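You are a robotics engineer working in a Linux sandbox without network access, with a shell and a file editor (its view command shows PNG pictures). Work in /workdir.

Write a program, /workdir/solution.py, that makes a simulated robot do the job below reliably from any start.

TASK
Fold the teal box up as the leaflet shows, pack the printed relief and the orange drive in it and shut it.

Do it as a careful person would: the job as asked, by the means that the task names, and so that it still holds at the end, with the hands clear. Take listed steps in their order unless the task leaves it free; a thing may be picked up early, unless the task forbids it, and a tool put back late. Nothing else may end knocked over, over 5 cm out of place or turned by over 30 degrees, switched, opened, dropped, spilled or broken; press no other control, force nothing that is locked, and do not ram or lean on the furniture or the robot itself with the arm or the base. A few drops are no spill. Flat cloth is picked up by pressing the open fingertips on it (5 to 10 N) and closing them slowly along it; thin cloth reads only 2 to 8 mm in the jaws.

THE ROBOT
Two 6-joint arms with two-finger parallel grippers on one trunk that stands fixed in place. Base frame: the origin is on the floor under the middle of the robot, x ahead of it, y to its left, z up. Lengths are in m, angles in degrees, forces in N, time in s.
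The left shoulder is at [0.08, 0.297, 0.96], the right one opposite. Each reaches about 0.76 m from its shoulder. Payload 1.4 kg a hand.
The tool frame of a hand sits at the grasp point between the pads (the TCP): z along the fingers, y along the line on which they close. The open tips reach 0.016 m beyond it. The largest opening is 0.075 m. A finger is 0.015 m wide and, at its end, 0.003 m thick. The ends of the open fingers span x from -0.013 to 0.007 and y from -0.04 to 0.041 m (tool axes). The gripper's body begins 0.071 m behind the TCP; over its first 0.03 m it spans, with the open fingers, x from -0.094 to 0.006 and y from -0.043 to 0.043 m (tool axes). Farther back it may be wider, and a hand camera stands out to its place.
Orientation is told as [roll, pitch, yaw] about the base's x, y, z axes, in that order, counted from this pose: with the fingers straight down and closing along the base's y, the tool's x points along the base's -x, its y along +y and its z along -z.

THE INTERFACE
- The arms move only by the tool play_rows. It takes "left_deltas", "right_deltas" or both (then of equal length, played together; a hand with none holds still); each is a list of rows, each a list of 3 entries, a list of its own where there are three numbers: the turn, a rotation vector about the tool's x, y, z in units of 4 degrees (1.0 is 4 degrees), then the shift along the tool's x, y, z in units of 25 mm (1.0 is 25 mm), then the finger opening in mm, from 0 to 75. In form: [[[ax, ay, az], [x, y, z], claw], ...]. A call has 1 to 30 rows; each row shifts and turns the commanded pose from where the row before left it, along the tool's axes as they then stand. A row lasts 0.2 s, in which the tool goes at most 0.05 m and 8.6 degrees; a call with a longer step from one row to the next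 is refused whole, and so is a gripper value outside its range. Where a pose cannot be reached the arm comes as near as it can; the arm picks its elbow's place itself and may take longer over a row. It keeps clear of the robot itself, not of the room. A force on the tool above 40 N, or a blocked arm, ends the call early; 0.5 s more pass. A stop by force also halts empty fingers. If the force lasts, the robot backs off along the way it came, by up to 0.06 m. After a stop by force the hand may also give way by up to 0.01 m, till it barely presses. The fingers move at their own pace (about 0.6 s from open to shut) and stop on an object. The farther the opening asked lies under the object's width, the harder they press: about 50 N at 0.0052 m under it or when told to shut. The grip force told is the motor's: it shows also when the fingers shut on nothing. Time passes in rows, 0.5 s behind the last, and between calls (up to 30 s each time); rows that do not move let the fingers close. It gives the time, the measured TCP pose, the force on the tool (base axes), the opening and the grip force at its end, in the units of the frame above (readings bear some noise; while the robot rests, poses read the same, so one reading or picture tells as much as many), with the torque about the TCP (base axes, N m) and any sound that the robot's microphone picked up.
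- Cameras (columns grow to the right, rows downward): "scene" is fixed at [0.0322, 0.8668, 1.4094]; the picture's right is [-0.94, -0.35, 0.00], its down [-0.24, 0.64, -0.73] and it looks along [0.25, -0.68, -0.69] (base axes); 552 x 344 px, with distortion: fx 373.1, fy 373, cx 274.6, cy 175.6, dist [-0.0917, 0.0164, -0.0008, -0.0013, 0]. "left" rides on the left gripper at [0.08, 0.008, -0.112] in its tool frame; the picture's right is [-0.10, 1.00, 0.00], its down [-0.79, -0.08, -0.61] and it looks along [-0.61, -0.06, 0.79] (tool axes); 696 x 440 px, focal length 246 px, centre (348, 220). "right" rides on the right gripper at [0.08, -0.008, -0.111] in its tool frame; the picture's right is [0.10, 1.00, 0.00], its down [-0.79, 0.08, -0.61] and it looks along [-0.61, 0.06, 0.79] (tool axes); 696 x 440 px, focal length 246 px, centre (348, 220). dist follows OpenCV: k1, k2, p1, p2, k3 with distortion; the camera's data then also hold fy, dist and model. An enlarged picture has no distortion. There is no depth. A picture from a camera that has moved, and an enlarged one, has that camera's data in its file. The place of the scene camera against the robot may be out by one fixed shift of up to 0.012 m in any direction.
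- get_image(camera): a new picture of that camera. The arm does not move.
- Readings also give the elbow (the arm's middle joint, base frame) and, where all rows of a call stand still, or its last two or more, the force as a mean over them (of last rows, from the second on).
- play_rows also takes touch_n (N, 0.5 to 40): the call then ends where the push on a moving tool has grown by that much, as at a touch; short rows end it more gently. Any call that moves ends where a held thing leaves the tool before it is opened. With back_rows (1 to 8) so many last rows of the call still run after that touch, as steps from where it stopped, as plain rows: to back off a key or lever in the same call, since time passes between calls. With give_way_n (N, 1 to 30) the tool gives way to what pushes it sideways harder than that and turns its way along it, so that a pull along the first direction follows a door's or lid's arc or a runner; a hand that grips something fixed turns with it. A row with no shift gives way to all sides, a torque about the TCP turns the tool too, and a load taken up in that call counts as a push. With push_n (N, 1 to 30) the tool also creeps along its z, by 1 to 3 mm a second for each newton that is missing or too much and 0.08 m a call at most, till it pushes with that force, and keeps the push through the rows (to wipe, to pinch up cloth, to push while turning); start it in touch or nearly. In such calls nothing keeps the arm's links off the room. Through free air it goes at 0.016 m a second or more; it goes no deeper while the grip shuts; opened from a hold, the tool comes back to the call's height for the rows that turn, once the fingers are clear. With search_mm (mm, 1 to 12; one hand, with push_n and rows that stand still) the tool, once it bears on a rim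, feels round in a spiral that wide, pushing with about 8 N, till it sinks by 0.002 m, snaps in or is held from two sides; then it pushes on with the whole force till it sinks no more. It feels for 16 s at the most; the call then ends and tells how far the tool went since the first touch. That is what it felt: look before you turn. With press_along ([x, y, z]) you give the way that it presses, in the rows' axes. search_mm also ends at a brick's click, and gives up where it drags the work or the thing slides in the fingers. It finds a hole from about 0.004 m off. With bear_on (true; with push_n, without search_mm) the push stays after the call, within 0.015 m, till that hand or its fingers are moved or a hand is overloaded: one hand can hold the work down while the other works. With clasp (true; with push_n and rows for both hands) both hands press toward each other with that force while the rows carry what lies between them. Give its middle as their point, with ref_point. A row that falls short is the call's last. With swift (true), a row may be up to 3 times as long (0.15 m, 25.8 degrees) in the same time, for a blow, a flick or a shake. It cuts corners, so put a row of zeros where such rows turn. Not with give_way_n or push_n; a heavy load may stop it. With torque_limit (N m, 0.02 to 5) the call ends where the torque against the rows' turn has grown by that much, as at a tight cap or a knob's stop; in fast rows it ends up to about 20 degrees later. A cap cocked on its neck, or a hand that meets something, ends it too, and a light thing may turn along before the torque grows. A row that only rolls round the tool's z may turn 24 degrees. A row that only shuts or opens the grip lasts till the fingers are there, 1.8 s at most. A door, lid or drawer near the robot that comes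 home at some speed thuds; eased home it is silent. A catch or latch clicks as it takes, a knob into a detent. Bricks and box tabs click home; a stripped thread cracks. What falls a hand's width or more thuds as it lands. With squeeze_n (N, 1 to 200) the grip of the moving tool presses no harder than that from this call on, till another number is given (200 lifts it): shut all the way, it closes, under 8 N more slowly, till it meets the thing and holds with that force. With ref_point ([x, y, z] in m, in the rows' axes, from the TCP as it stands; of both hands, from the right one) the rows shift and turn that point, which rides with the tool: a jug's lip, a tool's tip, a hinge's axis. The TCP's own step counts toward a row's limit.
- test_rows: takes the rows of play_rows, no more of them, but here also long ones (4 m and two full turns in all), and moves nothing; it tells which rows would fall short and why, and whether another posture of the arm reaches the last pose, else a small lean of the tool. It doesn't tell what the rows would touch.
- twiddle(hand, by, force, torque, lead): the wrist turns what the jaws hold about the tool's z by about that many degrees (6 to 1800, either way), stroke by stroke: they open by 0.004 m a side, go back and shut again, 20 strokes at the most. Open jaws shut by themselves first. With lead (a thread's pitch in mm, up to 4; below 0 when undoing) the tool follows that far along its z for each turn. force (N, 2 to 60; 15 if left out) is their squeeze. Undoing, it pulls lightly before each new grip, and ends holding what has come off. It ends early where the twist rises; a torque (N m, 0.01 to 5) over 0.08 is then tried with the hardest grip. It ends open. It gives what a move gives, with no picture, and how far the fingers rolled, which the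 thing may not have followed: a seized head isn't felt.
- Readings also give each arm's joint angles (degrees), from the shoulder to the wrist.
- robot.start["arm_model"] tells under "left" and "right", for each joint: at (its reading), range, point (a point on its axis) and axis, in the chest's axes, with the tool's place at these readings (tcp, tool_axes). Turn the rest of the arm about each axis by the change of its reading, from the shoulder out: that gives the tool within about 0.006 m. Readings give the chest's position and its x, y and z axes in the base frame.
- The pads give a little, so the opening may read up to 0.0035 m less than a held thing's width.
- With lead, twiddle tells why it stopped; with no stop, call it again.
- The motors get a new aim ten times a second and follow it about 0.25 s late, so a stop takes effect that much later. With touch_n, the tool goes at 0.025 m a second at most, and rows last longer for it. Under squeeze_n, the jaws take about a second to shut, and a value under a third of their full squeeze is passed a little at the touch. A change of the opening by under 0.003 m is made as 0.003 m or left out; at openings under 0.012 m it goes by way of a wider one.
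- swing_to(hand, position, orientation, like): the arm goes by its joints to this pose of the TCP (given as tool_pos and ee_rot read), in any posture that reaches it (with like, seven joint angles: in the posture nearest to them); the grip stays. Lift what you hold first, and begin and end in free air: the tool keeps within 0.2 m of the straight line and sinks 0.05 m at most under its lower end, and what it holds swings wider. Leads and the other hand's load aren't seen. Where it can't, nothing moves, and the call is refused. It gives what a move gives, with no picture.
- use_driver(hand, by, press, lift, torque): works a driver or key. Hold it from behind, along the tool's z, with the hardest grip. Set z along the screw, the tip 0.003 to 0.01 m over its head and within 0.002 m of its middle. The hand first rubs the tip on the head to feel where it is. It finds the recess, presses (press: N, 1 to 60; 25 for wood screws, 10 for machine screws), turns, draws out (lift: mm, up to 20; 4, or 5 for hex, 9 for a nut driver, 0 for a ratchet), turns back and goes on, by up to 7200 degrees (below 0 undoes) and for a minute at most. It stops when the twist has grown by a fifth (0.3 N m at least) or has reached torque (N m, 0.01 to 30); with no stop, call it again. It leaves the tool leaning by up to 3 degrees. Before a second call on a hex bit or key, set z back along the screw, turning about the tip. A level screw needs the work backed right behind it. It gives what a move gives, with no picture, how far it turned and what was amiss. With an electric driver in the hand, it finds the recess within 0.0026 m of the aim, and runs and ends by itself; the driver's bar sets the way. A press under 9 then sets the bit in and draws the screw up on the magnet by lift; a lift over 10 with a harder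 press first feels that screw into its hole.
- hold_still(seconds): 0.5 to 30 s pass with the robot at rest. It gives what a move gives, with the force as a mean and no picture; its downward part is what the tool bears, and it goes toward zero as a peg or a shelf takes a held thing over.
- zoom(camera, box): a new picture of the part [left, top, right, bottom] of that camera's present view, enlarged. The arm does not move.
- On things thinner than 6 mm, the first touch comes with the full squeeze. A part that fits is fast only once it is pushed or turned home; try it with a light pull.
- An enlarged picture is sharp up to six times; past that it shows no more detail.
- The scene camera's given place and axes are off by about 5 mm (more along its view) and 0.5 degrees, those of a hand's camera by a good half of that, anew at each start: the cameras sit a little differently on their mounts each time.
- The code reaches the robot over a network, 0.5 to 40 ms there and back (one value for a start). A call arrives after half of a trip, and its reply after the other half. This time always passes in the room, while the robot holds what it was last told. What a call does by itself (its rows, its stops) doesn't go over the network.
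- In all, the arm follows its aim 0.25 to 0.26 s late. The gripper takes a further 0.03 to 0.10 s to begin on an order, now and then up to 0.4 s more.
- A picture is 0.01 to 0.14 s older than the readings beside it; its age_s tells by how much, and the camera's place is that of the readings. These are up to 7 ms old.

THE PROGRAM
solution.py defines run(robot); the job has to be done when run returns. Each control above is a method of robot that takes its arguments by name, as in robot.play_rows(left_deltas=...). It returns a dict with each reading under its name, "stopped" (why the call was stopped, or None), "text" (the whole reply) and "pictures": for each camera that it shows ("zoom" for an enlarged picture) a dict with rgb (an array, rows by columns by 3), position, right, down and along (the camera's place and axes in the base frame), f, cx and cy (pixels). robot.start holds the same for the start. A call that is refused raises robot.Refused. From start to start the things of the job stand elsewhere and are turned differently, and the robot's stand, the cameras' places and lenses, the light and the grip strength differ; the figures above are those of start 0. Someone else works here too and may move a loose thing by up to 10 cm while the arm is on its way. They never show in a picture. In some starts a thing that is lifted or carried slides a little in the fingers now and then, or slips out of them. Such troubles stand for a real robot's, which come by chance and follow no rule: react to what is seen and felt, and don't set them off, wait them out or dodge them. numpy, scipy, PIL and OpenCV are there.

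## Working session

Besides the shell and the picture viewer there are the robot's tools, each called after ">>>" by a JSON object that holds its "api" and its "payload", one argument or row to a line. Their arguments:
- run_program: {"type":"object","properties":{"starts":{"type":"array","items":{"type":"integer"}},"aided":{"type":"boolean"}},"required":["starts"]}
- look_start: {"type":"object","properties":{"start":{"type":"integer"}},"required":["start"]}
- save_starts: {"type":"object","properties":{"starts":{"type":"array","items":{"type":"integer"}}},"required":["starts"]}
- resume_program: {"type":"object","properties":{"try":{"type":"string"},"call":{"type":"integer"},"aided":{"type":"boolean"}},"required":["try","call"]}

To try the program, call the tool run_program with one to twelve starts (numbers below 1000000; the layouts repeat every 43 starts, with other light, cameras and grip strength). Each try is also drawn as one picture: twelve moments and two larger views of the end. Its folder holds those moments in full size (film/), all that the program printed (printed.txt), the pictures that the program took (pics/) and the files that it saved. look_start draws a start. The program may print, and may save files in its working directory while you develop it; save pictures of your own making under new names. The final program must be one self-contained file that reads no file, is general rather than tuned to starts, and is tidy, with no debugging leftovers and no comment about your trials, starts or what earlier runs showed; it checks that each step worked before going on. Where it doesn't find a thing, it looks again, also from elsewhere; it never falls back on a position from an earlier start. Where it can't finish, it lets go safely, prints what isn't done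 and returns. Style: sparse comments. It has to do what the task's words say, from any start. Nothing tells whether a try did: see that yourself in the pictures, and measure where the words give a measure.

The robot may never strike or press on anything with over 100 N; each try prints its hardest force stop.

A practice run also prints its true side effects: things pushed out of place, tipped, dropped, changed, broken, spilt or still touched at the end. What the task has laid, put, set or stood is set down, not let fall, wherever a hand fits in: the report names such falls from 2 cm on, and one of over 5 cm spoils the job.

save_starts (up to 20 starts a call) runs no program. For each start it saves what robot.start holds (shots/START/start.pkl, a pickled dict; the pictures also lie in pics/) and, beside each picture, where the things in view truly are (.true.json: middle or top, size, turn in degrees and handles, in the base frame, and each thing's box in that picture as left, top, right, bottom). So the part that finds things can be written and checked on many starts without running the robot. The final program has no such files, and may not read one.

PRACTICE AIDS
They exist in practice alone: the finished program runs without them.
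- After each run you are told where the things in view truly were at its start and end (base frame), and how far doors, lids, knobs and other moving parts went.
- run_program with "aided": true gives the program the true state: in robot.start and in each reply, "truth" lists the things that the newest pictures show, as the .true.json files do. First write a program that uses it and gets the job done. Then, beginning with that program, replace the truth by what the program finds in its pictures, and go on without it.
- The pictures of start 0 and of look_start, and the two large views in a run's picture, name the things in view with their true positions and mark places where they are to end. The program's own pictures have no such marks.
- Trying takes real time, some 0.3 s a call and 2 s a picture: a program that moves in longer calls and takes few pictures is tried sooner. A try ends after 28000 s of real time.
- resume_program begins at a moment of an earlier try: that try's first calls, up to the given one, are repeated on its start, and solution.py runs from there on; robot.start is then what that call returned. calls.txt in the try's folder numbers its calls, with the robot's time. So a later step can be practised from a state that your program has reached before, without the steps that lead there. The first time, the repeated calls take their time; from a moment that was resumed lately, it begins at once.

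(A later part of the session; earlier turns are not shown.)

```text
truly, parts that move: teal box left lid wing turns from 90 (shut) to 0 (open) degrees: 0 at the start, -0.1 to 151.3 on the way, 90 at the end; teal box left back ear turns from 90 (shut) to 0 (open) degrees: 0 at the start, -28.9 to 157.5 on the way, 90.4 at the end; teal box lid turns from 90 (shut) to 0 (open) degrees: 0 at the start, -0.5 to 0.7 on the way, -0 at the end; teal box lid flap turns from 90 (shut) to 0 (open) degrees: 0 at the start, 0 to 103.6 on the way, 57.2 at the end; teal box left side turns from 90 (shut) to 0 (open) degrees: 0 at the start, 0 to 148.5 on the way, 90.1 at the end; teal box back wall turns from 90 (shut) to 0 (open) degrees: -0 at the start, -0.9 to 1.1 on the way, 0 at the end; teal box right lid wing turns from 90 (shut) to 0 (open) degrees: 0 at the start, 0 to 162.5 on the way, 96.7 at the end; teal box left front ear turns from 90 (shut) to 0 (open) degrees: -0 at the start, -28.3 to 143.7 on the way, 89.5 at the end
Trouble: a move was cut short: stopped in row 9 (left hand): the force on the tool passed its limit
Trouble: the box is not where it was expected
While looking for the box: the box is not where it was expected
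Trouble: the box is not where it was expected
While looking for the box: the box is not where it was expected
Trouble: the box is not where it was expected
While looking for the box: the box is not where it was expected
Trouble: the box is not where it was expected
QUIT

start 26: the program ran to its end; ended at 1278 s after 798 calls; force stops 0; side effects: none; picture: runs/111_start26/film.png
truly, at the start (base frame, m): teal box middle [0.438, 0.189, 0.741], turned -11.0 degrees; printed relief middle [0.408, -0.118, 0.752], turned 48.0 degrees; teal box inside top [0.438, 0.19, 0.743], turned -11.0 degrees; orange drive middle [0.6, -0.124, 0.749], turned -16.0 degrees; teal box left front ear middle [0.317, 0.099, 0.741], turned to -0.0 degrees (shut 90.0, open 0.0); teal box left side middle [0.337, 0.208, 0.741], turned to 0.0 degrees (shut 90.0, open 0.0); teal box front wall middle [0.418, 0.082, 0.741], turned to -0.0 degrees (shut 90.0, open 0.0); teal box wall top middle [0.414, 0.058, 0.741], turned to 0.0 degrees (shut 90.0, open 0.0); teal box inner wall middle [0.409, 0.034, 0.741], turned to 0.0 degrees (shut 90.0, open 0.0); teal box left back ear middle [0.357, 0.313, 0.741], turned to 0.0 degrees (shut 90.0, open 0.0); teal box right front ear middle [0.519, 0.061, 0.741], turned to -0.0 degrees (shut 90.0, open 0.0); teal box back wall middle [0.458, 0.295, 0.741], turned to -0.0 degrees (shut 90.0, open 0.0); teal box right side middle [0.539, 0.17, 0.741], turned to 0.0 degrees (shut 90.0, open 0.0); teal box right back ear middle [0.559, 0.275, 0.741], turned to 0.0 degrees (shut 90.0, open 0.0); teal box left lid wing middle [0.386, 0.416, 0.741], turned to 0.0 degrees (shut 90.0, open 0.0); teal box lid middle [0.477, 0.396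, 0.741], turned to 0.0 degrees (shut 90.0, open 0.0)
truly, at the end (base frame, m): teal box middle [0.391, 0.135, 0.741], turned 1.0 degrees; printed relief middle [0.424, 0.141, 0.755], turned 92.0 degrees; teal box inside top [0.391, 0.137, 0.743], turned 1.0 degrees; orange drive middle [0.361, 0.138, 0.752], turned 91.0 degrees; teal box left back ear middle [0.333, 0.218, 0.763], turned to 89.3 degrees (shut 90.0, open 0.0); teal box back wall middle [0.39, 0.223, 0.763], turned to 87.1 degrees (shut 90.0, open 0.0); teal box right back ear middle [0.448, 0.219, 0.763], turned to 89.3 degrees (shut 90.0, open 0.0); teal box left lid wing middle [0.315, 0.139, 0.768], turned to 91.4 degrees (shut 90.0, open 0.0); teal box lid middle [0.391, 0.142, 0.784], turned to 93.0 degrees (shut 90.0, open 0.0); teal box left side middle [0.31, 0.134, 0.763], turned to 89.3 degrees (shut 90.0, open 0.0); teal box right lid wing middle [0.466, 0.14, 0.768], turned to 96.6 degrees (shut 90.0, open 0.0); teal box right side middle [0.473, 0.136, 0.763], turned to 89.3 degrees (shut 90.0, open 0.0); teal box wall top middle [0.392, 0.052, 0.784], turned to 91.8 degrees (shut 90.0, open 0.0); teal box lid flap middle [0.392, 0.06, 0.767], turned to 85.4 degrees (shut 90.0, open 0.0); teal box left front ear middle [0.337, 0.051, 0.763], turned to 89.5 degrees (shut 90.0, open 0.0); teal box inner wall middle [0.392, 0.055, 0.763], turned to 88.3 degrees (shut 90.0, open 0.0)
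truly, parts that move: teal box left front ear turns from 90 (shut) to 0 (open) degrees: -0 at the start, -28.8 to 153.2 on the way, 89.5 at the end; teal box left side turns from 90 (shut) to 0 (open) degrees: 0 at the start, 0 to 148.4 on the way, 89.3 at the end; teal box front wall turns from 90 (shut) to 0 (open) degrees: -0 at the start, -0.1 to 90.9 on the way, 89.4 at the end; teal box wall top turns from 90 (shut) to 0 (open) degrees: 0 at the start, -0.1 to 137.2 on the way, 91.8 at the end; teal box inner wall turns from 90 (shut) to 0 (open) degrees: 0 at the start, -0.2 to 109.2 on the way, 88.3 at the end; teal box left back ear turns from 90 (shut) to 0 (open) degrees: 0 at the start, -29 to 157.2 on the way, 89.3 at the end; teal box right front ear turns from 90 (shut) to 0 (open) degrees: -0 at the start, -18.3 to 153.5 on the way, 89.5 at the end; teal box back wall turns from 90 (shut) to 0 (open) degrees: -0 at the start, -0.3 to 90.6 on the way, 87.1 at the end
Trouble: a move was cut short: stopped in row 6 (right hand): the held thing left the tool; the com
The box is folded, packed and shut.

start 27: the program ran to its end; ended at 1364 s after 837 calls; force stops 0; side effects: none; picture: runs/111_start27/film.png
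truly, at the start (base frame, m): teal box middle [0.441, 0.176, 0.741], turned -27.0 degrees; printed relief middle [0.406, -0.178, 0.752], turned -94.0 degrees; teal box inside top [0.442, 0.178, 0.743], turned -27.0 degrees; orange drive middle [0.532, -0.125, 0.749], turned -140.0 degrees; teal box left lid wing middle [0.454, 0.41, 0.741], turned to 0.0 degrees (shut 90.0, open 0.0); teal box left back ear middle [0.397, 0.319, 0.741], turned to 0.0 degrees (shut 90.0, open 0.0); teal box left side middle [0.349, 0.223, 0.741], turned to 0.0 degrees (shut 90.0, open 0.0); teal box lid middle [0.536, 0.365, 0.741], turned to 0.0 degrees (shut 90.0, open 0.0); teal box back wall middle [0.49, 0.273, 0.741], turned to -0.0 degrees (shut 90.0, open 0.0); teal box lid flap middle [0.58, 0.453, 0.741], turned to 0.0 degrees (shut 90.0, open 0.0); teal box left front ear middle [0.299, 0.124, 0.741], turned to -0.0 degrees (shut 90.0, open 0.0)
truly, at the end (base frame, m): teal box middle [0.422, 0.129, 0.741], turned -1.0 degrees; printed relief middle [0.455, 0.139, 0.755], turned -91.0 degrees; teal box inside top [0.422, 0.13, 0.743], turned -1.0 degrees; orange drive middle [0.392, 0.13, 0.752], turned -91.0 degrees; teal box left back ear middle [0.366, 0.213, 0.763], turned to 89.4 degrees (shut 90.0, open 0.0); teal box back wall middle [0.424, 0.216, 0.763], turned to 87.0 degrees (shut 90.0, open 0.0); teal box right back ear middle [0.481, 0.211, 0.763], turned to 89.3 degrees (shut 90.0, open 0.0); teal box left lid wing middle [0.344, 0.135, 0.768], turned to 88.1 degrees (shut 90.0, open 0.0); teal box left side middle [0.34, 0.131, 0.763], turned to 89.3 degrees (shut 90.0, open 0.0); teal box lid middle [0.422, 0.136, 0.784], turned to 92.9 degrees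 (shut 90.0, open 0.0); teal box right lid wing middle [0.497, 0.131, 0.768], turned to 94.7 degrees (shut 90.0, open 0.0); teal box right side middle [0.503, 0.127, 0.763], turned to 89.2 degrees (shut 90.0, open 0.0); teal box left front ear middle [0.365, 0.047, 0.763], turned to 89.5 degrees (shut 90.0, open 0.0); teal box lid flap middle [0.42, 0.053, 0.767], turned to 86.3 degrees (shut 90.0, open 0.0); teal box wall top middle [0.42, 0.045, 0.784], turned to 91.5 degrees (shut 90.0, open 0.0); teal box inner wall middle [0.42, 0.049, 0.763], turned to 87.8 degrees (shut 90.0, open 0.0)
truly, parts that move: teal box left lid wing turns from 90 (shut) to 0 (open) degrees: 0 at the start, -0.1 to 148.4 on the way, 88.1 at the end; teal box left back ear turns from 90 (shut) to 0 (open) degrees: 0 at the start, -29.6 to 157.6 on the way, 89.4 at the end; teal box left side turns from 90 (shut) to 0 (open) degrees: 0 at the start, 0 to 148.7 on the way, 89.3 at the end; teal box lid turns from 90 (shut) to 0 (open) degrees: 0 at the start, -1.8 to 92.9 on the way, 92.9 at the end; teal box back wall turns from 90 (shut) to 0 (open) degrees: -0 at the start, -0.9 to 90.6 on the way, 87 at the end; teal box lid flap turns from 90 (shut) to 0 (open) degrees: 0 at the start, 0 to 107.3 on the way, 86.3 at the end; teal box left front ear turns from 90 (shut) to 0 (open) degrees: -0 at the start, -29 to 152.7 on the way, 89.5 at the end; teal box front wall turns from 90 (shut) to 0 (open) degrees: -0 at the start, -0.3 to 91.7 on the way, 89.3 at the end
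The box is folded, packed and shut.

start 28: the program ran to its end; ended at 1330 s after 791 calls; force stops 0; side effects: none; picture: runs/111_start28/film.png
truly, at the start (base frame, m): teal box middle [0.321, 0.196, 0.741], turned -1.0 degrees; printed relief middle [0.505, -0.111, 0.752], turned -97.0 degrees; teal box inside top [0.321, 0.198, 0.743], turned -1.0 degrees; orange drive middle [0.392, -0.052, 0.749], turned -122.0 degrees; teal box back wall middle [0.322, 0.304, 0.741], turned to -0.0 degrees (shut 90.0, open 0.0); teal box inner wall middle [0.32, 0.038, 0.741], turned to 0.0 degrees (shut 90.0, open 0.0); teal box wall top middle [0.32, 0.063, 0.741], turned to 0.0 degrees (shut 90.0, open 0.0); teal box right back ear middle [0.425, 0.303, 0.741], turned to 0.0 degrees (shut 90.0, open 0.0); teal box left back ear middle [0.219, 0.305, 0.741], turned to 0.0 degrees (shut 90.0, open 0.0); teal box right side middle [0.424, 0.195, 0.741], turned to 0.0 degrees (shut 90.0, open 0.0); teal box left side middle [0.218, 0.197, 0.741], turned to 0.0 degrees (shut 90.0, open 0.0); teal box front wall middle [0.32, 0.088, 0.741], turned to -0.0 degrees (shut 90.0, open 0.0); teal box left front ear middle [0.217, 0.087, 0.741], turned to -0.0 degrees (shut 90.0, open 0.0); teal box lid middle [0.323, 0.407, 0.741], turned to 0.0 degrees (shut 90.0, open 0.0); teal box right lid wing middle [0.417, 0.409, 0.741], turned to 0.0 degrees (shut 90.0, open 0.0); teal box left lid wing middle [0.23, 0.411, 0.741], turned to 0.0 degrees (shut 90.0, open 0.0)
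truly, at the end (base frame, m): teal box middle [0.414, 0.123, 0.741], turned -1.0 degrees; printed relief middle [0.381, 0.135, 0.755], turned -90.0 degrees; teal box inside top [0.414, 0.125, 0.743], turned -1.0 degrees; orange drive middle [0.446, 0.133, 0.752], turned -91.0 degrees; teal box left back ear middle [0.358, 0.207, 0.763], turned to 89.8 degrees (shut 90.0, open 0.0); teal box back wall middle [0.415, 0.211, 0.763], turned to 87.1 degrees (shut 90.0, open 0.0); teal box right back ear middle [0.473, 0.205, 0.763], turned to 89.3 degrees (shut 90.0, open 0.0); teal box left lid wing middle [0.337, 0.129, 0.768], turned to 90.0 degrees (shut 90.0, open 0.0); teal box left side middle [0.332, 0.125, 0.763], turned to 89.7 degrees (shut 90.0, open 0.0); teal box lid middle [0.414, 0.13, 0.784], turned to 93.1 degrees (shut 90.0, open 0.0); teal box right lid wing middle [0.489, 0.126, 0.768], turned to 96.0 degrees (shut 90.0, open 0.0); teal box right side middle [0.495, 0.121, 0.763], turned to 89.2 degrees (shut 90.0, open 0.0); teal box left front ear middle [0.357, 0.041, 0.763], turned to 89.5 degrees (shut 90.0, open 0.0); teal box lid flap middle [0.412, 0.048, 0.767], turned to 86.3 degrees (shut 90.0, open 0.0); teal box wall top middle [0.412, 0.039, 0.784], turned to 91.3 degrees (shut 90.0, open 0.0); teal box inner wall middle [0.412, 0.043, 0.763], turned to 87.8 degrees (shut 90.0, open 0.0)
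truly, parts that move: teal box back wall turns from 90 (shut) to 0 (open) degrees: -0 at the start, -6.1 to 90.8 on the way, 87.1 at the end; teal box inner wall turns from 90 (shut) to 0 (open) degrees: 0 at the start, -1.4 to 106.8 on the way, 87.8 at the end; teal box wall top turns from 90 (shut) to 0 (open) degrees: 0 at the start, 0 to 134.1 on the way, 91.3 at the end; teal box right back ear turns from 90 (shut) to 0 (open) degrees: 0 at the start, -13.5 to 161.7 on the way, 89.3 at the end; teal box left back ear turns from 90 (shut) to 0 (open) degrees: 0 at the start, -30.9 to 162 on the way, 89.8 at the end; teal box right side turns from 90 (shut) to 0 (open) degrees: 0 at the start, 0 to 142.4 on the way, 89.2 at the end; teal box left side turns from 90 (shut) to 0 (open) degrees: 0 at the start, 0 to 148.8 on the way, 89.7 at the end; teal box front wall turns from 90 (shut) to 0 (open) degrees: -0 at the start, -0.2 to 91.8 on the way, 89.3 at the end
The box is folded, packed and shut.

start 29: the program ran to its end; ended at 1209 s after 738 calls; force stops 1, the hardest at 40 N; side effects: none; picture: runs/111_start29/film.png
truly, at the start (base frame, m): teal box middle [0.439, 0.098, 0.741], turned 10.0 degrees; printed relief middle [0.344, -0.226, 0.752], turned -15.0 degrees; teal box inside top [0.438, 0.1, 0.743], turned 10.0 degrees; orange drive middle [0.579, -0.236, 0.749], turned -55.0 degrees; teal box left back ear middle [0.318, 0.186, 0.741], turned to 0.0 degrees (shut 90.0, open 0.0); teal box back wall middle [0.419, 0.205, 0.741], turned to -0.0 degrees (shut 90.0, open 0.0); teal box left side middle [0.337, 0.08, 0.741], turned to 0.0 degrees (shut 90.0, open 0.0); teal box left lid wing middle [0.309,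 0.293, 0.741], turned to 0.0 degrees (shut 90.0, open 0.0); teal box lid middle [0.401, 0.306, 0.741], turned to 0.0 degrees (shut 90.0, open 0.0); teal box right back ear middle [0.521, 0.222, 0.741], turned to 0.0 degrees (shut 90.0, open 0.0); teal box right side middle [0.54, 0.116, 0.741], turned to 0.0 degrees (shut 90.0, open 0.0); teal box left front ear middle [0.357, -0.028, 0.741], turned to -0.0 degrees (shut 90.0, open 0.0); teal box front wall middle [0.458, -0.008, 0.741], turned to -0.0 degrees (shut 90.0, open 0.0); teal box right lid wing middle [0.493, 0.326, 0.741], turned to 0.0 degrees (shut 90.0, open 0.0); teal box wall top middle [0.462, -0.033, 0.741], turned to 0.0 degrees (shut 90.0, open 0.0); teal box lid flap middle [0.384, 0.403, 0.741], turned to 0.0 degrees (shut 90.0, open 0.0)
truly, at the end (base frame, m): teal box middle [0.388, 0.138, 0.741], turned 3.0 degrees; printed relief middle [0.421, 0.145, 0.755], turned 93.0 degrees; teal box inside top [0.388, 0.14, 0.743], turned 3.0 degrees; orange drive middle [0.355, 0.139, 0.752], turned 91.0 degrees; teal box left back ear middle [0.327, 0.219, 0.763], turned to 89.3 degrees (shut 90.0, open 0.0); teal box back wall middle [0.384, 0.225, 0.763], turned to 87.1 degrees (shut 90.0, open 0.0); teal box right back ear middle [0.442, 0.224, 0.763], turned to 89.3 degrees (shut 90.0, open 0.0); teal box lid middle [0.388, 0.145, 0.784], turned to 93.0 degrees (shut 90.0, open 0.0); teal box left lid wing middle [0.311, 0.139, 0.768], turned to 91.1 degrees (shut 90.0, open 0.0); teal box left side middle [0.306, 0.134, 0.763], turned to 89.2 degrees (shut 90.0, open 0.0); teal box right lid wing middle [0.463, 0.145, 0.768], turned to 95.6 degrees (shut 90.0, open 0.0); teal box right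 side middle [0.47, 0.142, 0.763], turned to 89.2 degrees (shut 90.0, open 0.0); teal box lid flap middle [0.391, 0.063, 0.767], turned to 86.4 degrees (shut 90.0, open 0.0); teal box wall top middle [0.392, 0.054, 0.784], turned to 91.0 degrees (shut 90.0, open 0.0); teal box left front ear middle [0.337, 0.052, 0.763], turned to 89.5 degrees (shut 90.0, open 0.0); teal box inner wall middle [0.392, 0.058, 0.763], turned to 88.0 degrees (shut 90.0, open 0.0)
truly, parts that move: teal box left back ear turns from 90 (shut) to 0 (open) degrees: 0 at the start, -28.3 to 156 on the way, 89.3 at the end; teal box back wall turns from 90 (shut) to 0 (open) degrees: -0 at the start, -4.6 to 90.6 on the way, 87.1 at the end; teal box left side turns from 90 (shut) to 0 (open) degrees: 0 at the start, 0 to 148.4 on the way, 89.2 at the end; teal box left lid wing turns from 90 (shut) to 0 (open) degrees: 0 at the start, 0 to 153.9 on the way, 91.1 at the end; teal box lid turns from 90 (shut) to 0 (open) degrees: 0 at the start, -0.9 to 93 on the way, 93 at the end; teal box right back ear turns from 90 (shut) to 0 (open) degrees: 0 at the start, -28 to 159.2 on the way, 89.3 at the end; teal box right side turns from 90 (shut) to 0 (open) degrees: 0 at the start, 0 to 148.3 on the way, 89.2 at the end; teal box left front ear turns from 90 (shut) to 0 (open) degrees: -0 at the start, -27.9 to 149.9 on the way, 89.5 at the end
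Trouble: a move was cut short: stopped in row 9 (left hand): the force on the tool passed its limit
The box is folded, packed and shut.

start 30: the program ran to its end; ended at 1142 s after 703 calls; force stops 0; side effects: none; picture: runs/111_start30/film.png
truly, at the start (base frame, m): teal box middle [0.46, 0.065, 0.741], turned -7.0 degrees; printed relief middle [0.402, -0.216, 0.752], turned 104.0 degrees; teal box inside top [0.46, 0.067, 0.743], turned -7.0 degrees; orange drive middle [0.54, -0.227, 0.749], turned 104.0 degrees; teal box left side middle [0.357, 0.078, 0.741], turned to 0.0 degrees (shut 90.0, open 0.0); teal box left front ear middle [0.343, -0.031, 0.741], turned to -0.0 degrees (shut 90.0, open 0.0); teal box left back ear middle [0.372, 0.185, 0.741], turned to 0.0 degrees (shut 90.0, open 0.0); teal box front wall middle [0.446, -0.042, 0.741], turned to -0.0 degrees (shut 90.0, open 0.0); teal box back wall middle [0.474, 0.172, 0.741], turned to -0.0 degrees (shut 90.0, open 0.0); teal box wall top middle [0.442, -0.067, 0.741], turned to 0.0 degrees (shut 90.0, open 0.0); teal box left lid wing middle [0.395, 0.29, 0.741], turned to 0.0 degrees (shut 90.0, open 0.0); teal box inner wall middle [0.439, -0.091, 0.741], turned to 0.0 degrees (shut 90.0, open 0.0); teal box lid middle [0.487, 0.275, 0.741], turned to 0.0 degrees (shut 90.0, open 0.0); teal box right side middle [0.562, 0.052, 0.741], turned to 0.0 degrees (shut 90.0, open 0.0); teal box right front ear middle [0.548, -0.058, 0.741], turned to -0.0 degrees (shut 90.0, open 0.0); teal box right back ear middle [0.576, 0.159, 0.741], turned to 0.0 degrees (shut 90.0, open 0.0)
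truly, at the end (base frame, m): teal box middle [0.38, 0.122, 0.741], turned 4.0 degrees; printed relief middle [0.412, 0.13, 0.755], turned 94.0 degrees; teal box inside top [0.38, 0.124, 0.743], turned 4.0 degrees; orange drive middle [0.347, 0.129, 0.752], turned 95.0 degrees; teal box left back ear middle [0.318, 0.202, 0.763], turned to 89.5 degrees (shut 90.0, open 0.0); teal box back wall middle [0.374, 0.21, 0.763], turned to 87.1 degrees (shut 90.0, open 0.0); teal box right back ear middle [0.432, 0.209, 0.763], turned to 89.3 degrees (shut 90.0, open 0.0); teal box lid middle [0.38, 0.129, 0.783], turned to 93.7 degrees (shut 90.0, open 0.0); teal box left lid wing middle [0.303, 0.121, 0.767], turned to 90.9 degrees (shut 90.0, open 0.0); teal box left side middle [0.299, 0.117, 0.763], turned to 89.8 degrees (shut 90.0, open 0.0); teal box right lid wing middle [0.455, 0.132, 0.767], turned to 96.1 degrees (shut 90.0, open 0.0); teal box right side middle [0.462, 0.128, 0.763], turned to 89.8 degrees (shut 90.0, open 0.0); teal box wall top middle [0.386, 0.039, 0.784], turned to 94.9 degrees (shut 90.0, open 0.0); teal box lid flap middle [0.385, 0.047, 0.765], turned to 85.7 degrees (shut 90.0, open 0.0); teal box left front ear middle [0.332, 0.035, 0.763], turned to 89.5 degrees (shut 90.0, open 0.0); teal box inner wall middle [0.386, 0.043, 0.763], turned to 84.1 degrees (shut 90.0, open 0.0)
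truly, parts that move: teal box left side turns from 90 (shut) to 0 (open) degrees: 0 at the start, 0 to 149.9 on the way, 89.8 at the end; teal box left front ear turns from 90 (shut) to 0 (open) degrees: -0 at the start, -33.9 to 147 on the way, 89.5 at the end; teal box left back ear turns from 90 (shut) to 0 (open) degrees: 0 at the start, -34.5 to 157.4 on the way, 89.5 at the end; teal box front wall turns from 90 (shut) to 0 (open) degrees: -0 at the start, -0.4 to 91.2 on the way, 89.4 at the end; teal box back wall turns from 90 (shut) to 0 (open) degrees: -0 at the start, -6.4 to 90.6 on the way, 87.1 at the end; teal box wall top turns from 90 (shut) to 0 (open) degrees: 0 at the start, -0.1 to 135.5 on the way, 94.9 at the end; teal box left lid wing turns from 90 (shut) to 0 (open) degrees: 0 at the start, 0 to 153.2 on the way, 90.9 at the end; teal box inner wall turns from 90 (shut) to 0 (open) degrees: 0 at the start, -1.2 to 106 on the way, 84.1 at the end
The box is folded, packed and shut.

start 31: the program ran to its end; ended at 1161 s after 721 calls; force stops 0; side effects: none; picture: runs/111_start31/film.png
truly, at the start (base frame, m): teal box middle [0.399, 0.151, 0.741], turned -5.0 degrees; printed relief middle [0.294, -0.24, 0.752], turned -32.0 degrees; teal box inside top [0.399, 0.153, 0.743], turned -5.0 degrees; orange drive middle [0.418, -0.16, 0.749], turned 93.0 degrees; teal box left side middle [0.296, 0.161, 0.741], turned to 0.0 degrees (shut 90.0, open 0.0); teal box left front ear middle [0.286, 0.051, 0.741], turned to -0.0 degrees (shut 90.0, open 0.0); teal box front wall middle [0.389, 0.043, 0.741], turned to -0.0 degrees (shut 90.0, open 0.0); teal box wall top middle [0.386, 0.019, 0.741], turned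 to 0.0 degrees (shut 90.0, open 0.0); teal box inner wall middle [0.384, -0.006, 0.741], turned to 0.0 degrees (shut 90.0, open 0.0); teal box left back ear middle [0.307, 0.268, 0.741], turned to 0.0 degrees (shut 90.0, open 0.0); teal box back wall middle [0.409, 0.259, 0.741], turned to -0.0 degrees (shut 90.0, open 0.0); teal box right side middle [0.502, 0.141, 0.741], turned to 0.0 degrees (shut 90.0, open 0.0); teal box right front ear middle [0.491, 0.032, 0.741], turned to -0.0 degrees (shut 90.0, open 0.0); teal box right back ear middle [0.512, 0.249, 0.741], turned to 0.0 degrees (shut 90.0, open 0.0); teal box left lid wing middle [0.326, 0.373, 0.741], turned to 0.0 degrees (shut 90.0, open 0.0); teal box lid middle [0.419, 0.361, 0.741], turned to 0.0 degrees (shut 90.0, open 0.0)
truly, at the end (base frame, m): teal box middle [0.413, 0.133, 0.741], turned 1.0 degrees; printed relief middle [0.445, 0.138, 0.755], turned 90.0 degrees; teal box inside top [0.413, 0.135, 0.743], turned 1.0 degrees; orange drive middle [0.377, 0.138, 0.752], turned 92.0 degrees; teal box left back ear middle [0.354, 0.215, 0.763], turned to 89.3 degrees (shut 90.0, open 0.0); teal box back wall middle [0.412, 0.221, 0.763], turned to 87.1 degrees (shut 90.0, open 0.0); teal box right back ear middle [0.469, 0.218, 0.763], turned to 89.3 degrees (shut 90.0, open 0.0); teal box left lid wing middle [0.336, 0.136, 0.768], turned to 90.0 degrees (shut 90.0, open 0.0); teal box left side middle [0.332, 0.132, 0.763], turned to 89.4 degrees (shut 90.0, open 0.0); teal box lid middle [0.413, 0.14, 0.784], turned to 93.1 degrees (shut 90.0, open 0.0); teal box right lid wing middle [0.489, 0.139, 0.768], turned to 94.8 degrees (shut 90.0, open 0.0); teal box right side middle [0.495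, 0.135, 0.763], turned to 89.4 degrees (shut 90.0, open 0.0); teal box left front ear middle [0.36, 0.049, 0.763], turned to 89.5 degrees (shut 90.0, open 0.0); teal box lid flap middle [0.415, 0.058, 0.767], turned to 86.3 degrees (shut 90.0, open 0.0); teal box wall top middle [0.415, 0.05, 0.784], turned to 92.3 degrees (shut 90.0, open 0.0); teal box inner wall middle [0.415, 0.053, 0.763], turned to 86.8 degrees (shut 90.0, open 0.0)
truly, parts that move: teal box left side turns from 90 (shut) to 0 (open) degrees: 0 at the start, 0 to 146.5 on the way, 89.4 at the end; teal box left front ear turns from 90 (shut) to 0 (open) degrees: -0 at the start, -23.9 to 147.5 on the way, 89.5 at the end; teal box front wall turns from 90 (shut) to 0 (open) degrees: -0 at the start, -0.3 to 92.9 on the way, 89.3 at the end; teal box wall top turns from 90 (shut) to 0 (open) degrees: 0 at the start, -0.1 to 138.5 on the way, 92.3 at the end; teal box inner wall turns from 90 (shut) to 0 (open) degrees: 0 at the start, -1.2 to 106.3 on the way, 86.8 at the end; teal box left back ear turns from 90 (shut) to 0 (open) degrees: 0 at the start, -24.4 to 154.2 on the way, 89.3 at the end; teal box back wall turns from 90 (shut) to 0 (open) degrees: -0 at the start, -0.4 to 90.6 on the way, 87.1 at the end; teal box right side turns from 90 (shut) to 0 (open) degrees: 0 at the start, 0 to 139.5 on the way, 89.4 at the end
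The box is folded, packed and shut.

start 16: the program ran to its end; ended at 1884 s after 1074 calls; force stops 0; side effects: none; picture: runs/111_start16/film.png
truly, at the start (base frame, m): teal box middle [0.327, 0.151, 0.741], turned -6.0 degrees; printed relief middle [0.245, -0.175, 0.752], turned 93.0 degrees; teal box inside top [0.327, 0.152, 0.743], turned -6.0 degrees; orange drive middle [0.416, -0.299, 0.749], turned -59.0 degrees; teal box front wall middle [0.316, 0.043, 0.741], turned to -0.0 degrees (shut 90.0, open 0.0); teal box wall top middle [0.313, 0.018, 0.741], turned to 0.0 degrees (shut 90.0, open 0.0); teal box inner wall middle [0.311, -0.006, 0.741], turned to 0.0 degrees (shut 90.0, open 0.0); teal box right side middle [0.429, 0.14, 0.741], turned to 0.0 degrees (shut 90.0, open 0.0); teal box right front ear middle [0.418, 0.03, 0.741], turned to -0.0 degrees (shut 90.0, open 0.0); teal box left side middle [0.224, 0.161, 0.741], turned to 0.0 degrees (shut 90.0, open 0.0); teal box left front ear middle [0.213, 0.051, 0.741], turned to -0.0 degrees (shut 90.0, open 0.0); teal box back wall middle [0.338, 0.258, 0.741], turned to -0.0 degrees (shut 90.0, open 0.0); teal box right back ear middle [0.44, 0.247, 0.741], turned to 0.0 degrees (shut 90.0, open 0.0); teal box left back ear middle [0.235, 0.268, 0.741], turned to 0.0 degrees (shut 90.0, open 0.0); leaflet middle [0.585, 0.092, 0.873], turned -93.0 degrees; teal box lid middle [0.348, 0.361, 0.741], turned to 0.0 degrees (shut 90.0, open 0.0)
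truly, at the end (base frame, m): teal box middle [0.384, 0.132, 0.742], turned -6.0 degrees; printed relief middle [0.245, -0.175, 0.752], turned 93.0 degrees; teal box inside top [0.384, 0.134, 0.743], turned -6.0 degrees; orange drive middle [0.416, -0.299, 0.749], turned -59.0 degrees; teal box left lid wing middle [0.324, 0.354, 0.757], turned to 73.7 degrees (shut 90.0, open 0.0); teal box lid middle [0.405, 0.343, 0.741], turned to 0.0 degrees (shut 90.0, open 0.0); teal box lid flap middle [0.415, 0.441, 0.742], turned to 0.8 degrees (shut 90.0, open 0.0); teal box right lid wing middle [0.482, 0.338, 0.758], turned to 91.0 degrees (shut 90.0, open 0.0); teal box left back ear middle [0.335, 0.222, 0.763], turned to 88.5 degrees (shut 90.0, open 0.0); teal box back wall middle [0.395, 0.24, 0.742], turned to -0.1 degrees (shut 90.0, open 0.0); teal box right back ear middle [0.45, 0.21, 0.763], turned to 89.1 degrees (shut 90.0, open 0.0); teal box left side middle [0.303, 0.14, 0.763], turned to 88.6 degrees (shut 90.0, open 0.0); teal box right side middle [0.466, 0.124, 0.763], turned to 88.6 degrees (shut 90.0, open 0.0); teal box wall top middle [0.376, 0.049, 0.785], turned to 82.2 degrees (shut 90.0, open 0.0); teal box inner wall middle [0.376, 0.053, 0.764], turned to 96.8 degrees (shut 90.0, open 0.0); leaflet middle [0.6, 0.093, 0.873], turned -94.0 degrees
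truly, parts that move: teal box front wall turns from 90 (shut) to 0 (open) degrees: -0 at the start, -0.2 to 97 on the way, 89.4 at the end; teal box wall top turns from 90 (shut) to 0 (open) degrees: 0 at the start, -0.1 to 146.3 on the way, 82.2 at the end; teal box inner wall turns from 90 (shut) to 0 (open) degrees: 0 at the start, -1.3 to 107.3 on the way, 96.8 at the end; teal box right side turns from 90 (shut) to 0 (open) degrees: 0 at the start, 0 to 139.3 on the way, 88.6 at the end; teal box right front ear turns from 90 (shut) to 0 (open) degrees: -0 at the start, -6.7 to 144.2 on the way, 89.5 at the end; teal box left side turns from 90 (shut) to 0 (open) degrees: 0 at the start, 0 to 140.4 on the way, 88.6 at the end; teal box left front ear turns from 90 (shut) to 0 (open) degrees: -0 at the start, -9.7 to 146.3 on the way, 89.5 at the end; teal box back wall turns from 90 (shut) to 0 (open) degrees: -0 at the start, -0.4 to 5.5 on the way, -0.1 at the end
Trouble: the box has slid away
Trouble: a move was cut short: out of reach
Trouble: the wing does not stay up
Trouble: the wing does not stay up
Trouble: the wing does not stay up
QUIT

start 19: the program ran to its end; ended at 1365 s after 849 calls; force stops 1, the hardest at 40 N; side effects: none; picture: runs/111_start19/film.png
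truly, at the start (base frame, m): teal box middle [0.321, 0.257, 0.741], turned 21.0 degrees; printed relief middle [0.315, -0.06, 0.752], turned 85.0 degrees; teal box inside top [0.32, 0.259, 0.743], turned 21.0 degrees; orange drive middle [0.493, -0.045, 0.749], turned -18.0 degrees; teal box left side middle [0.225, 0.22, 0.741], turned to 0.0 degrees (shut 90.0, open 0.0); teal box back wall middle [0.283, 0.358, 0.741], turned to -0.0 degrees (shut 90.0, open 0.0); teal box right side middle [0.418, 0.294, 0.741], turned to 0.0 degrees (shut 90.0, open 0.0); teal box front wall middle [0.36, 0.156, 0.741], turned to -0.0 degrees (shut 90.0, open 0.0); teal box left back ear middle [0.187, 0.321, 0.741], turned to 0.0 degrees (shut 90.0, open 0.0); teal box wall top middle [0.368, 0.133, 0.741], turned to -0.0 degrees (shut 90.0, open 0.0); teal box left front ear middle [0.264, 0.117, 0.741], turned to -0.0 degrees (shut 90.0, open 0.0); teal box right back ear middle [0.379, 0.394, 0.741], turned to 0.0 degrees (shut 90.0, open 0.0); teal box inner wall middle [0.377, 0.11, 0.741], turned to 0.0 degrees (shut 90.0, open 0.0); teal box right front ear middle [0.457, 0.191, 0.741], turned to -0.0 degrees (shut 90.0, open 0.0); teal box lid middle [0.246, 0.455, 0.741], turned to 0.0 degrees (shut 90.0, open 0.0); teal box left lid wing middle [0.158, 0.424, 0.741], turned to 0.0 degrees (shut 90.0, open 0.0)
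truly, at the end (base frame, m): teal box middle [0.371, 0.135, 0.741], turned -1.0 degrees; printed relief middle [0.403, 0.144, 0.755], turned 89.0 degrees; teal box inside top [0.371, 0.136, 0.743], turned -1.0 degrees; orange drive middle [0.337, 0.146, 0.752], turned 90.0 degrees; teal box left back ear middle [0.314, 0.219, 0.763], turned to 89.3 degrees (shut 90.0, open 0.0); teal box back wall middle [0.371, 0.222, 0.763], turned to 87.1 degrees (shut 90.0, open 0.0); teal box right back ear middle [0.429, 0.218, 0.763], turned to 89.3 degrees (shut 90.0, open 0.0); leaflet middle [0.62, 0.378, 0.873], turned -77.0 degrees; teal box lid middle [0.371, 0.142, 0.784], turned to 93.1 degrees (shut 90.0, open 0.0); teal box left lid wing middle [0.294, 0.14, 0.768], turned to 90.0 degrees (shut 90.0, open 0.0); teal box left side middle [0.289, 0.135, 0.763], turned to 90.1 degrees (shut 90.0, open 0.0); teal box right lid wing middle [0.446, 0.138, 0.768], turned to 95.9 degrees (shut 90.0, open 0.0); teal box right side middle [0.452, 0.134, 0.763], turned to 89.8 degrees (shut 90.0, open 0.0); teal box lid flap middle [0.37, 0.059, 0.767], turned to 86.3 degrees (shut 90.0, open 0.0); teal box wall top middle [0.37, 0.051, 0.784], turned to 95.0 degrees (shut 90.0, open 0.0); teal box left front ear middle [0.315, 0.052, 0.763], turned to 89.5 degrees (shut 90.0, open 0.0)
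truly, parts that move: teal box left side turns from 90 (shut) to 0 (open) degrees: 0 at the start, 0 to 148.6 on the way, 90.1 at the end; teal box back wall turns from 90 (shut) to 0 (open) degrees: -0 at the start, -5.1 to 90.7 on the way, 87.1 at the end; teal box right side turns from 90 (shut) to 0 (open) degrees: 0 at the start, 0 to 147.4 on the way, 89.8 at the end; teal box front wall turns from 90 (shut) to 0 (open) degrees: -0 at the start, -0.2 to 95.1 on the way, 89.3 at the end; teal box left back ear turns from 90 (shut) to 0 (open) degrees: 0 at the start, -29.3 to 161.6 on the way, 89.3 at the end; teal box wall top turns from 90 (shut) to 0 (open) degrees: -0 at the start, -0.1 to 142.7 on the way, 95 at the end; teal box left front ear turns from 90 (shut) to 0 (open) degrees: -0 at the start, -28.7 to 145.9 on the way, 89.5 at the end; teal box right back ear turns from 90 (shut) to 0 (open) degrees: 0 at the start, -26.5 to 160 on the way, 89.3 at the end
Trouble: a move was cut short: stopped in row 4 (left hand): the force on the tool passed its limit
Trouble: the front wall does not stand up
The box is folded, packed and shut.

start 12: the program ran to its end; ended at 1459 s after 930 calls; force stops 2, the hardest at 40 N; side effects: none; picture: runs/111_start12/film.png
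truly, at the start (base frame, m): teal box middle [0.417, 0.125, 0.741], turned -10.0 degrees; printed relief middle [0.492, -0.099, 0.752], turned 74.0 degrees; teal box inside top [0.417, 0.126, 0.743], turned -10.0 degrees; orange drive middle [0.608, -0.139, 0.749], turned -93.0 degrees; teal box left side middle [0.315, 0.143, 0.741], turned to 0.0 degrees (shut 90.0, open 0.0); teal box left front ear middle [0.296, 0.034, 0.741], turned to -0.0 degrees (shut 90.0, open 0.0); teal box front wall middle [0.398, 0.018, 0.741], turned to -0.0 degrees (shut 90.0, open 0.0); teal box left back ear middle [0.334, 0.249, 0.741], turned to 0.0 degrees (shut 90.0, open 0.0); teal box wall top middle [0.394, -0.006, 0.741], turned to 0.0 degrees (shut 90.0, open 0.0); teal box inner wall middle [0.389, -0.03, 0.741], turned to 0.0 degrees (shut 90.0, open 0.0); teal box back wall middle [0.436, 0.231, 0.741], turned to -0.0 degrees (shut 90.0, open 0.0); teal box right side middle [0.518, 0.107, 0.741], turned to 0.0 degrees (shut 90.0, open 0.0); teal box right front ear middle [0.499, -0.002, 0.741], turned to -0.0 degrees (shut 90.0, open 0.0); teal box left lid wing middle [0.362, 0.352, 0.741], turned to 0.0 degrees (shut 90.0, open 0.0); teal box right back ear middle [0.537, 0.213, 0.741], turned to 0.0 degrees (shut 90.0, open 0.0); teal box lid middle [0.453, 0.333, 0.741], turned to 0.0 degrees (shut 90.0, open 0.0)
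truly, at the end (base frame, m): teal box middle [0.382, 0.121, 0.741], turned -3.0 degrees; printed relief middle [0.414, 0.125, 0.755], turned 87.0 degrees; teal box inside top [0.382, 0.123, 0.743], turned -3.0 degrees; orange drive middle [0.348, 0.126, 0.752], turned -92.0 degrees; teal box left back ear middle [0.33, 0.208, 0.763], turned to 89.3 degrees (shut 90.0, open 0.0); teal box back wall middle [0.387, 0.209, 0.763], turned to 87.0 degrees (shut 90.0, open 0.0); teal box right back ear middle [0.444, 0.201, 0.763], turned to 89.3 degrees (shut 90.0, open 0.0); teal box left lid wing middle [0.306, 0.13, 0.768], turned to 90.5 degrees (shut 90.0, open 0.0); teal box left side middle [0.3, 0.126, 0.763], turned to 89.2 degrees (shut 90.0, open 0.0); teal box lid middle [0.383, 0.128, 0.785], turned to 92.9 degrees (shut 90.0, open 0.0); teal box right lid wing middle [0.459, 0.121, 0.768], turned to 91.4 degrees (shut 90.0, open 0.0); teal box right side middle [0.464, 0.117, 0.763], turned to 89.2 degrees (shut 90.0, open 0.0); teal box left front ear middle [0.323, 0.041, 0.763], turned to 89.5 degrees (shut 90.0, open 0.0); teal box lid flap middle [0.378, 0.046, 0.768], turned to 86.0 degrees (shut 90.0, open 0.0); teal box wall top middle [0.377, 0.038, 0.784], turned to 91.2 degrees (shut 90.0, open 0.0); teal box inner wall middle [0.378, 0.041, 0.763], turned to 88.3 degrees (shut 90.0, open 0.0)
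truly, parts that move: teal box left side turns from 90 (shut) to 0 (open) degrees: 0 at the start, 0 to 142.3 on the way, 89.2 at the end; teal box left front ear turns from 90 (shut) to 0 (open) degrees: -0 at the start, -12.8 to 150.6 on the way, 89.5 at the end; teal box front wall turns from 90 (shut) to 0 (open) degrees: -0 at the start, -0.1 to 94.6 on the way, 89.3 at the end; teal box left back ear turns from 90 (shut) to 0 (open) degrees: 0 at the start, -13.1 to 154 on the way, 89.3 at the end; teal box wall top turns from 90 (shut) to 0 (open) degrees: 0 at the start, -0.1 to 139.1 on the way, 91.2 at the end; teal box inner wall turns from 90 (shut) to 0 (open) degrees: 0 at the start, -1.4 to 108.3 on the way, 88.3 at the end; teal box back wall turns from 90 (shut) to 0 (open) degrees: -0 at the start, -0.4 to 90.6 on the way, 87 at the end; teal box right side turns from 90 (shut) to 0 (open) degrees: 0 at the start, 0 to 139.6 on the way, 89.2 at the end
Trouble: a move was cut short: stopped in row 11 (left hand): the force on the tool passed its limi
Trouble: a move was cut short: stopped in row 9 (right hand): the held thing left the tool; the com
Trouble: a move was cut short: stopped in row 12 (left hand): the force on the tool passed its limi
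Trouble: a move was cut short: stopped in row 5 (right hand): the held thing left the tool; the com
While drawing back: a thing slipped from the fingers
The box is folded, packed and shut.
```

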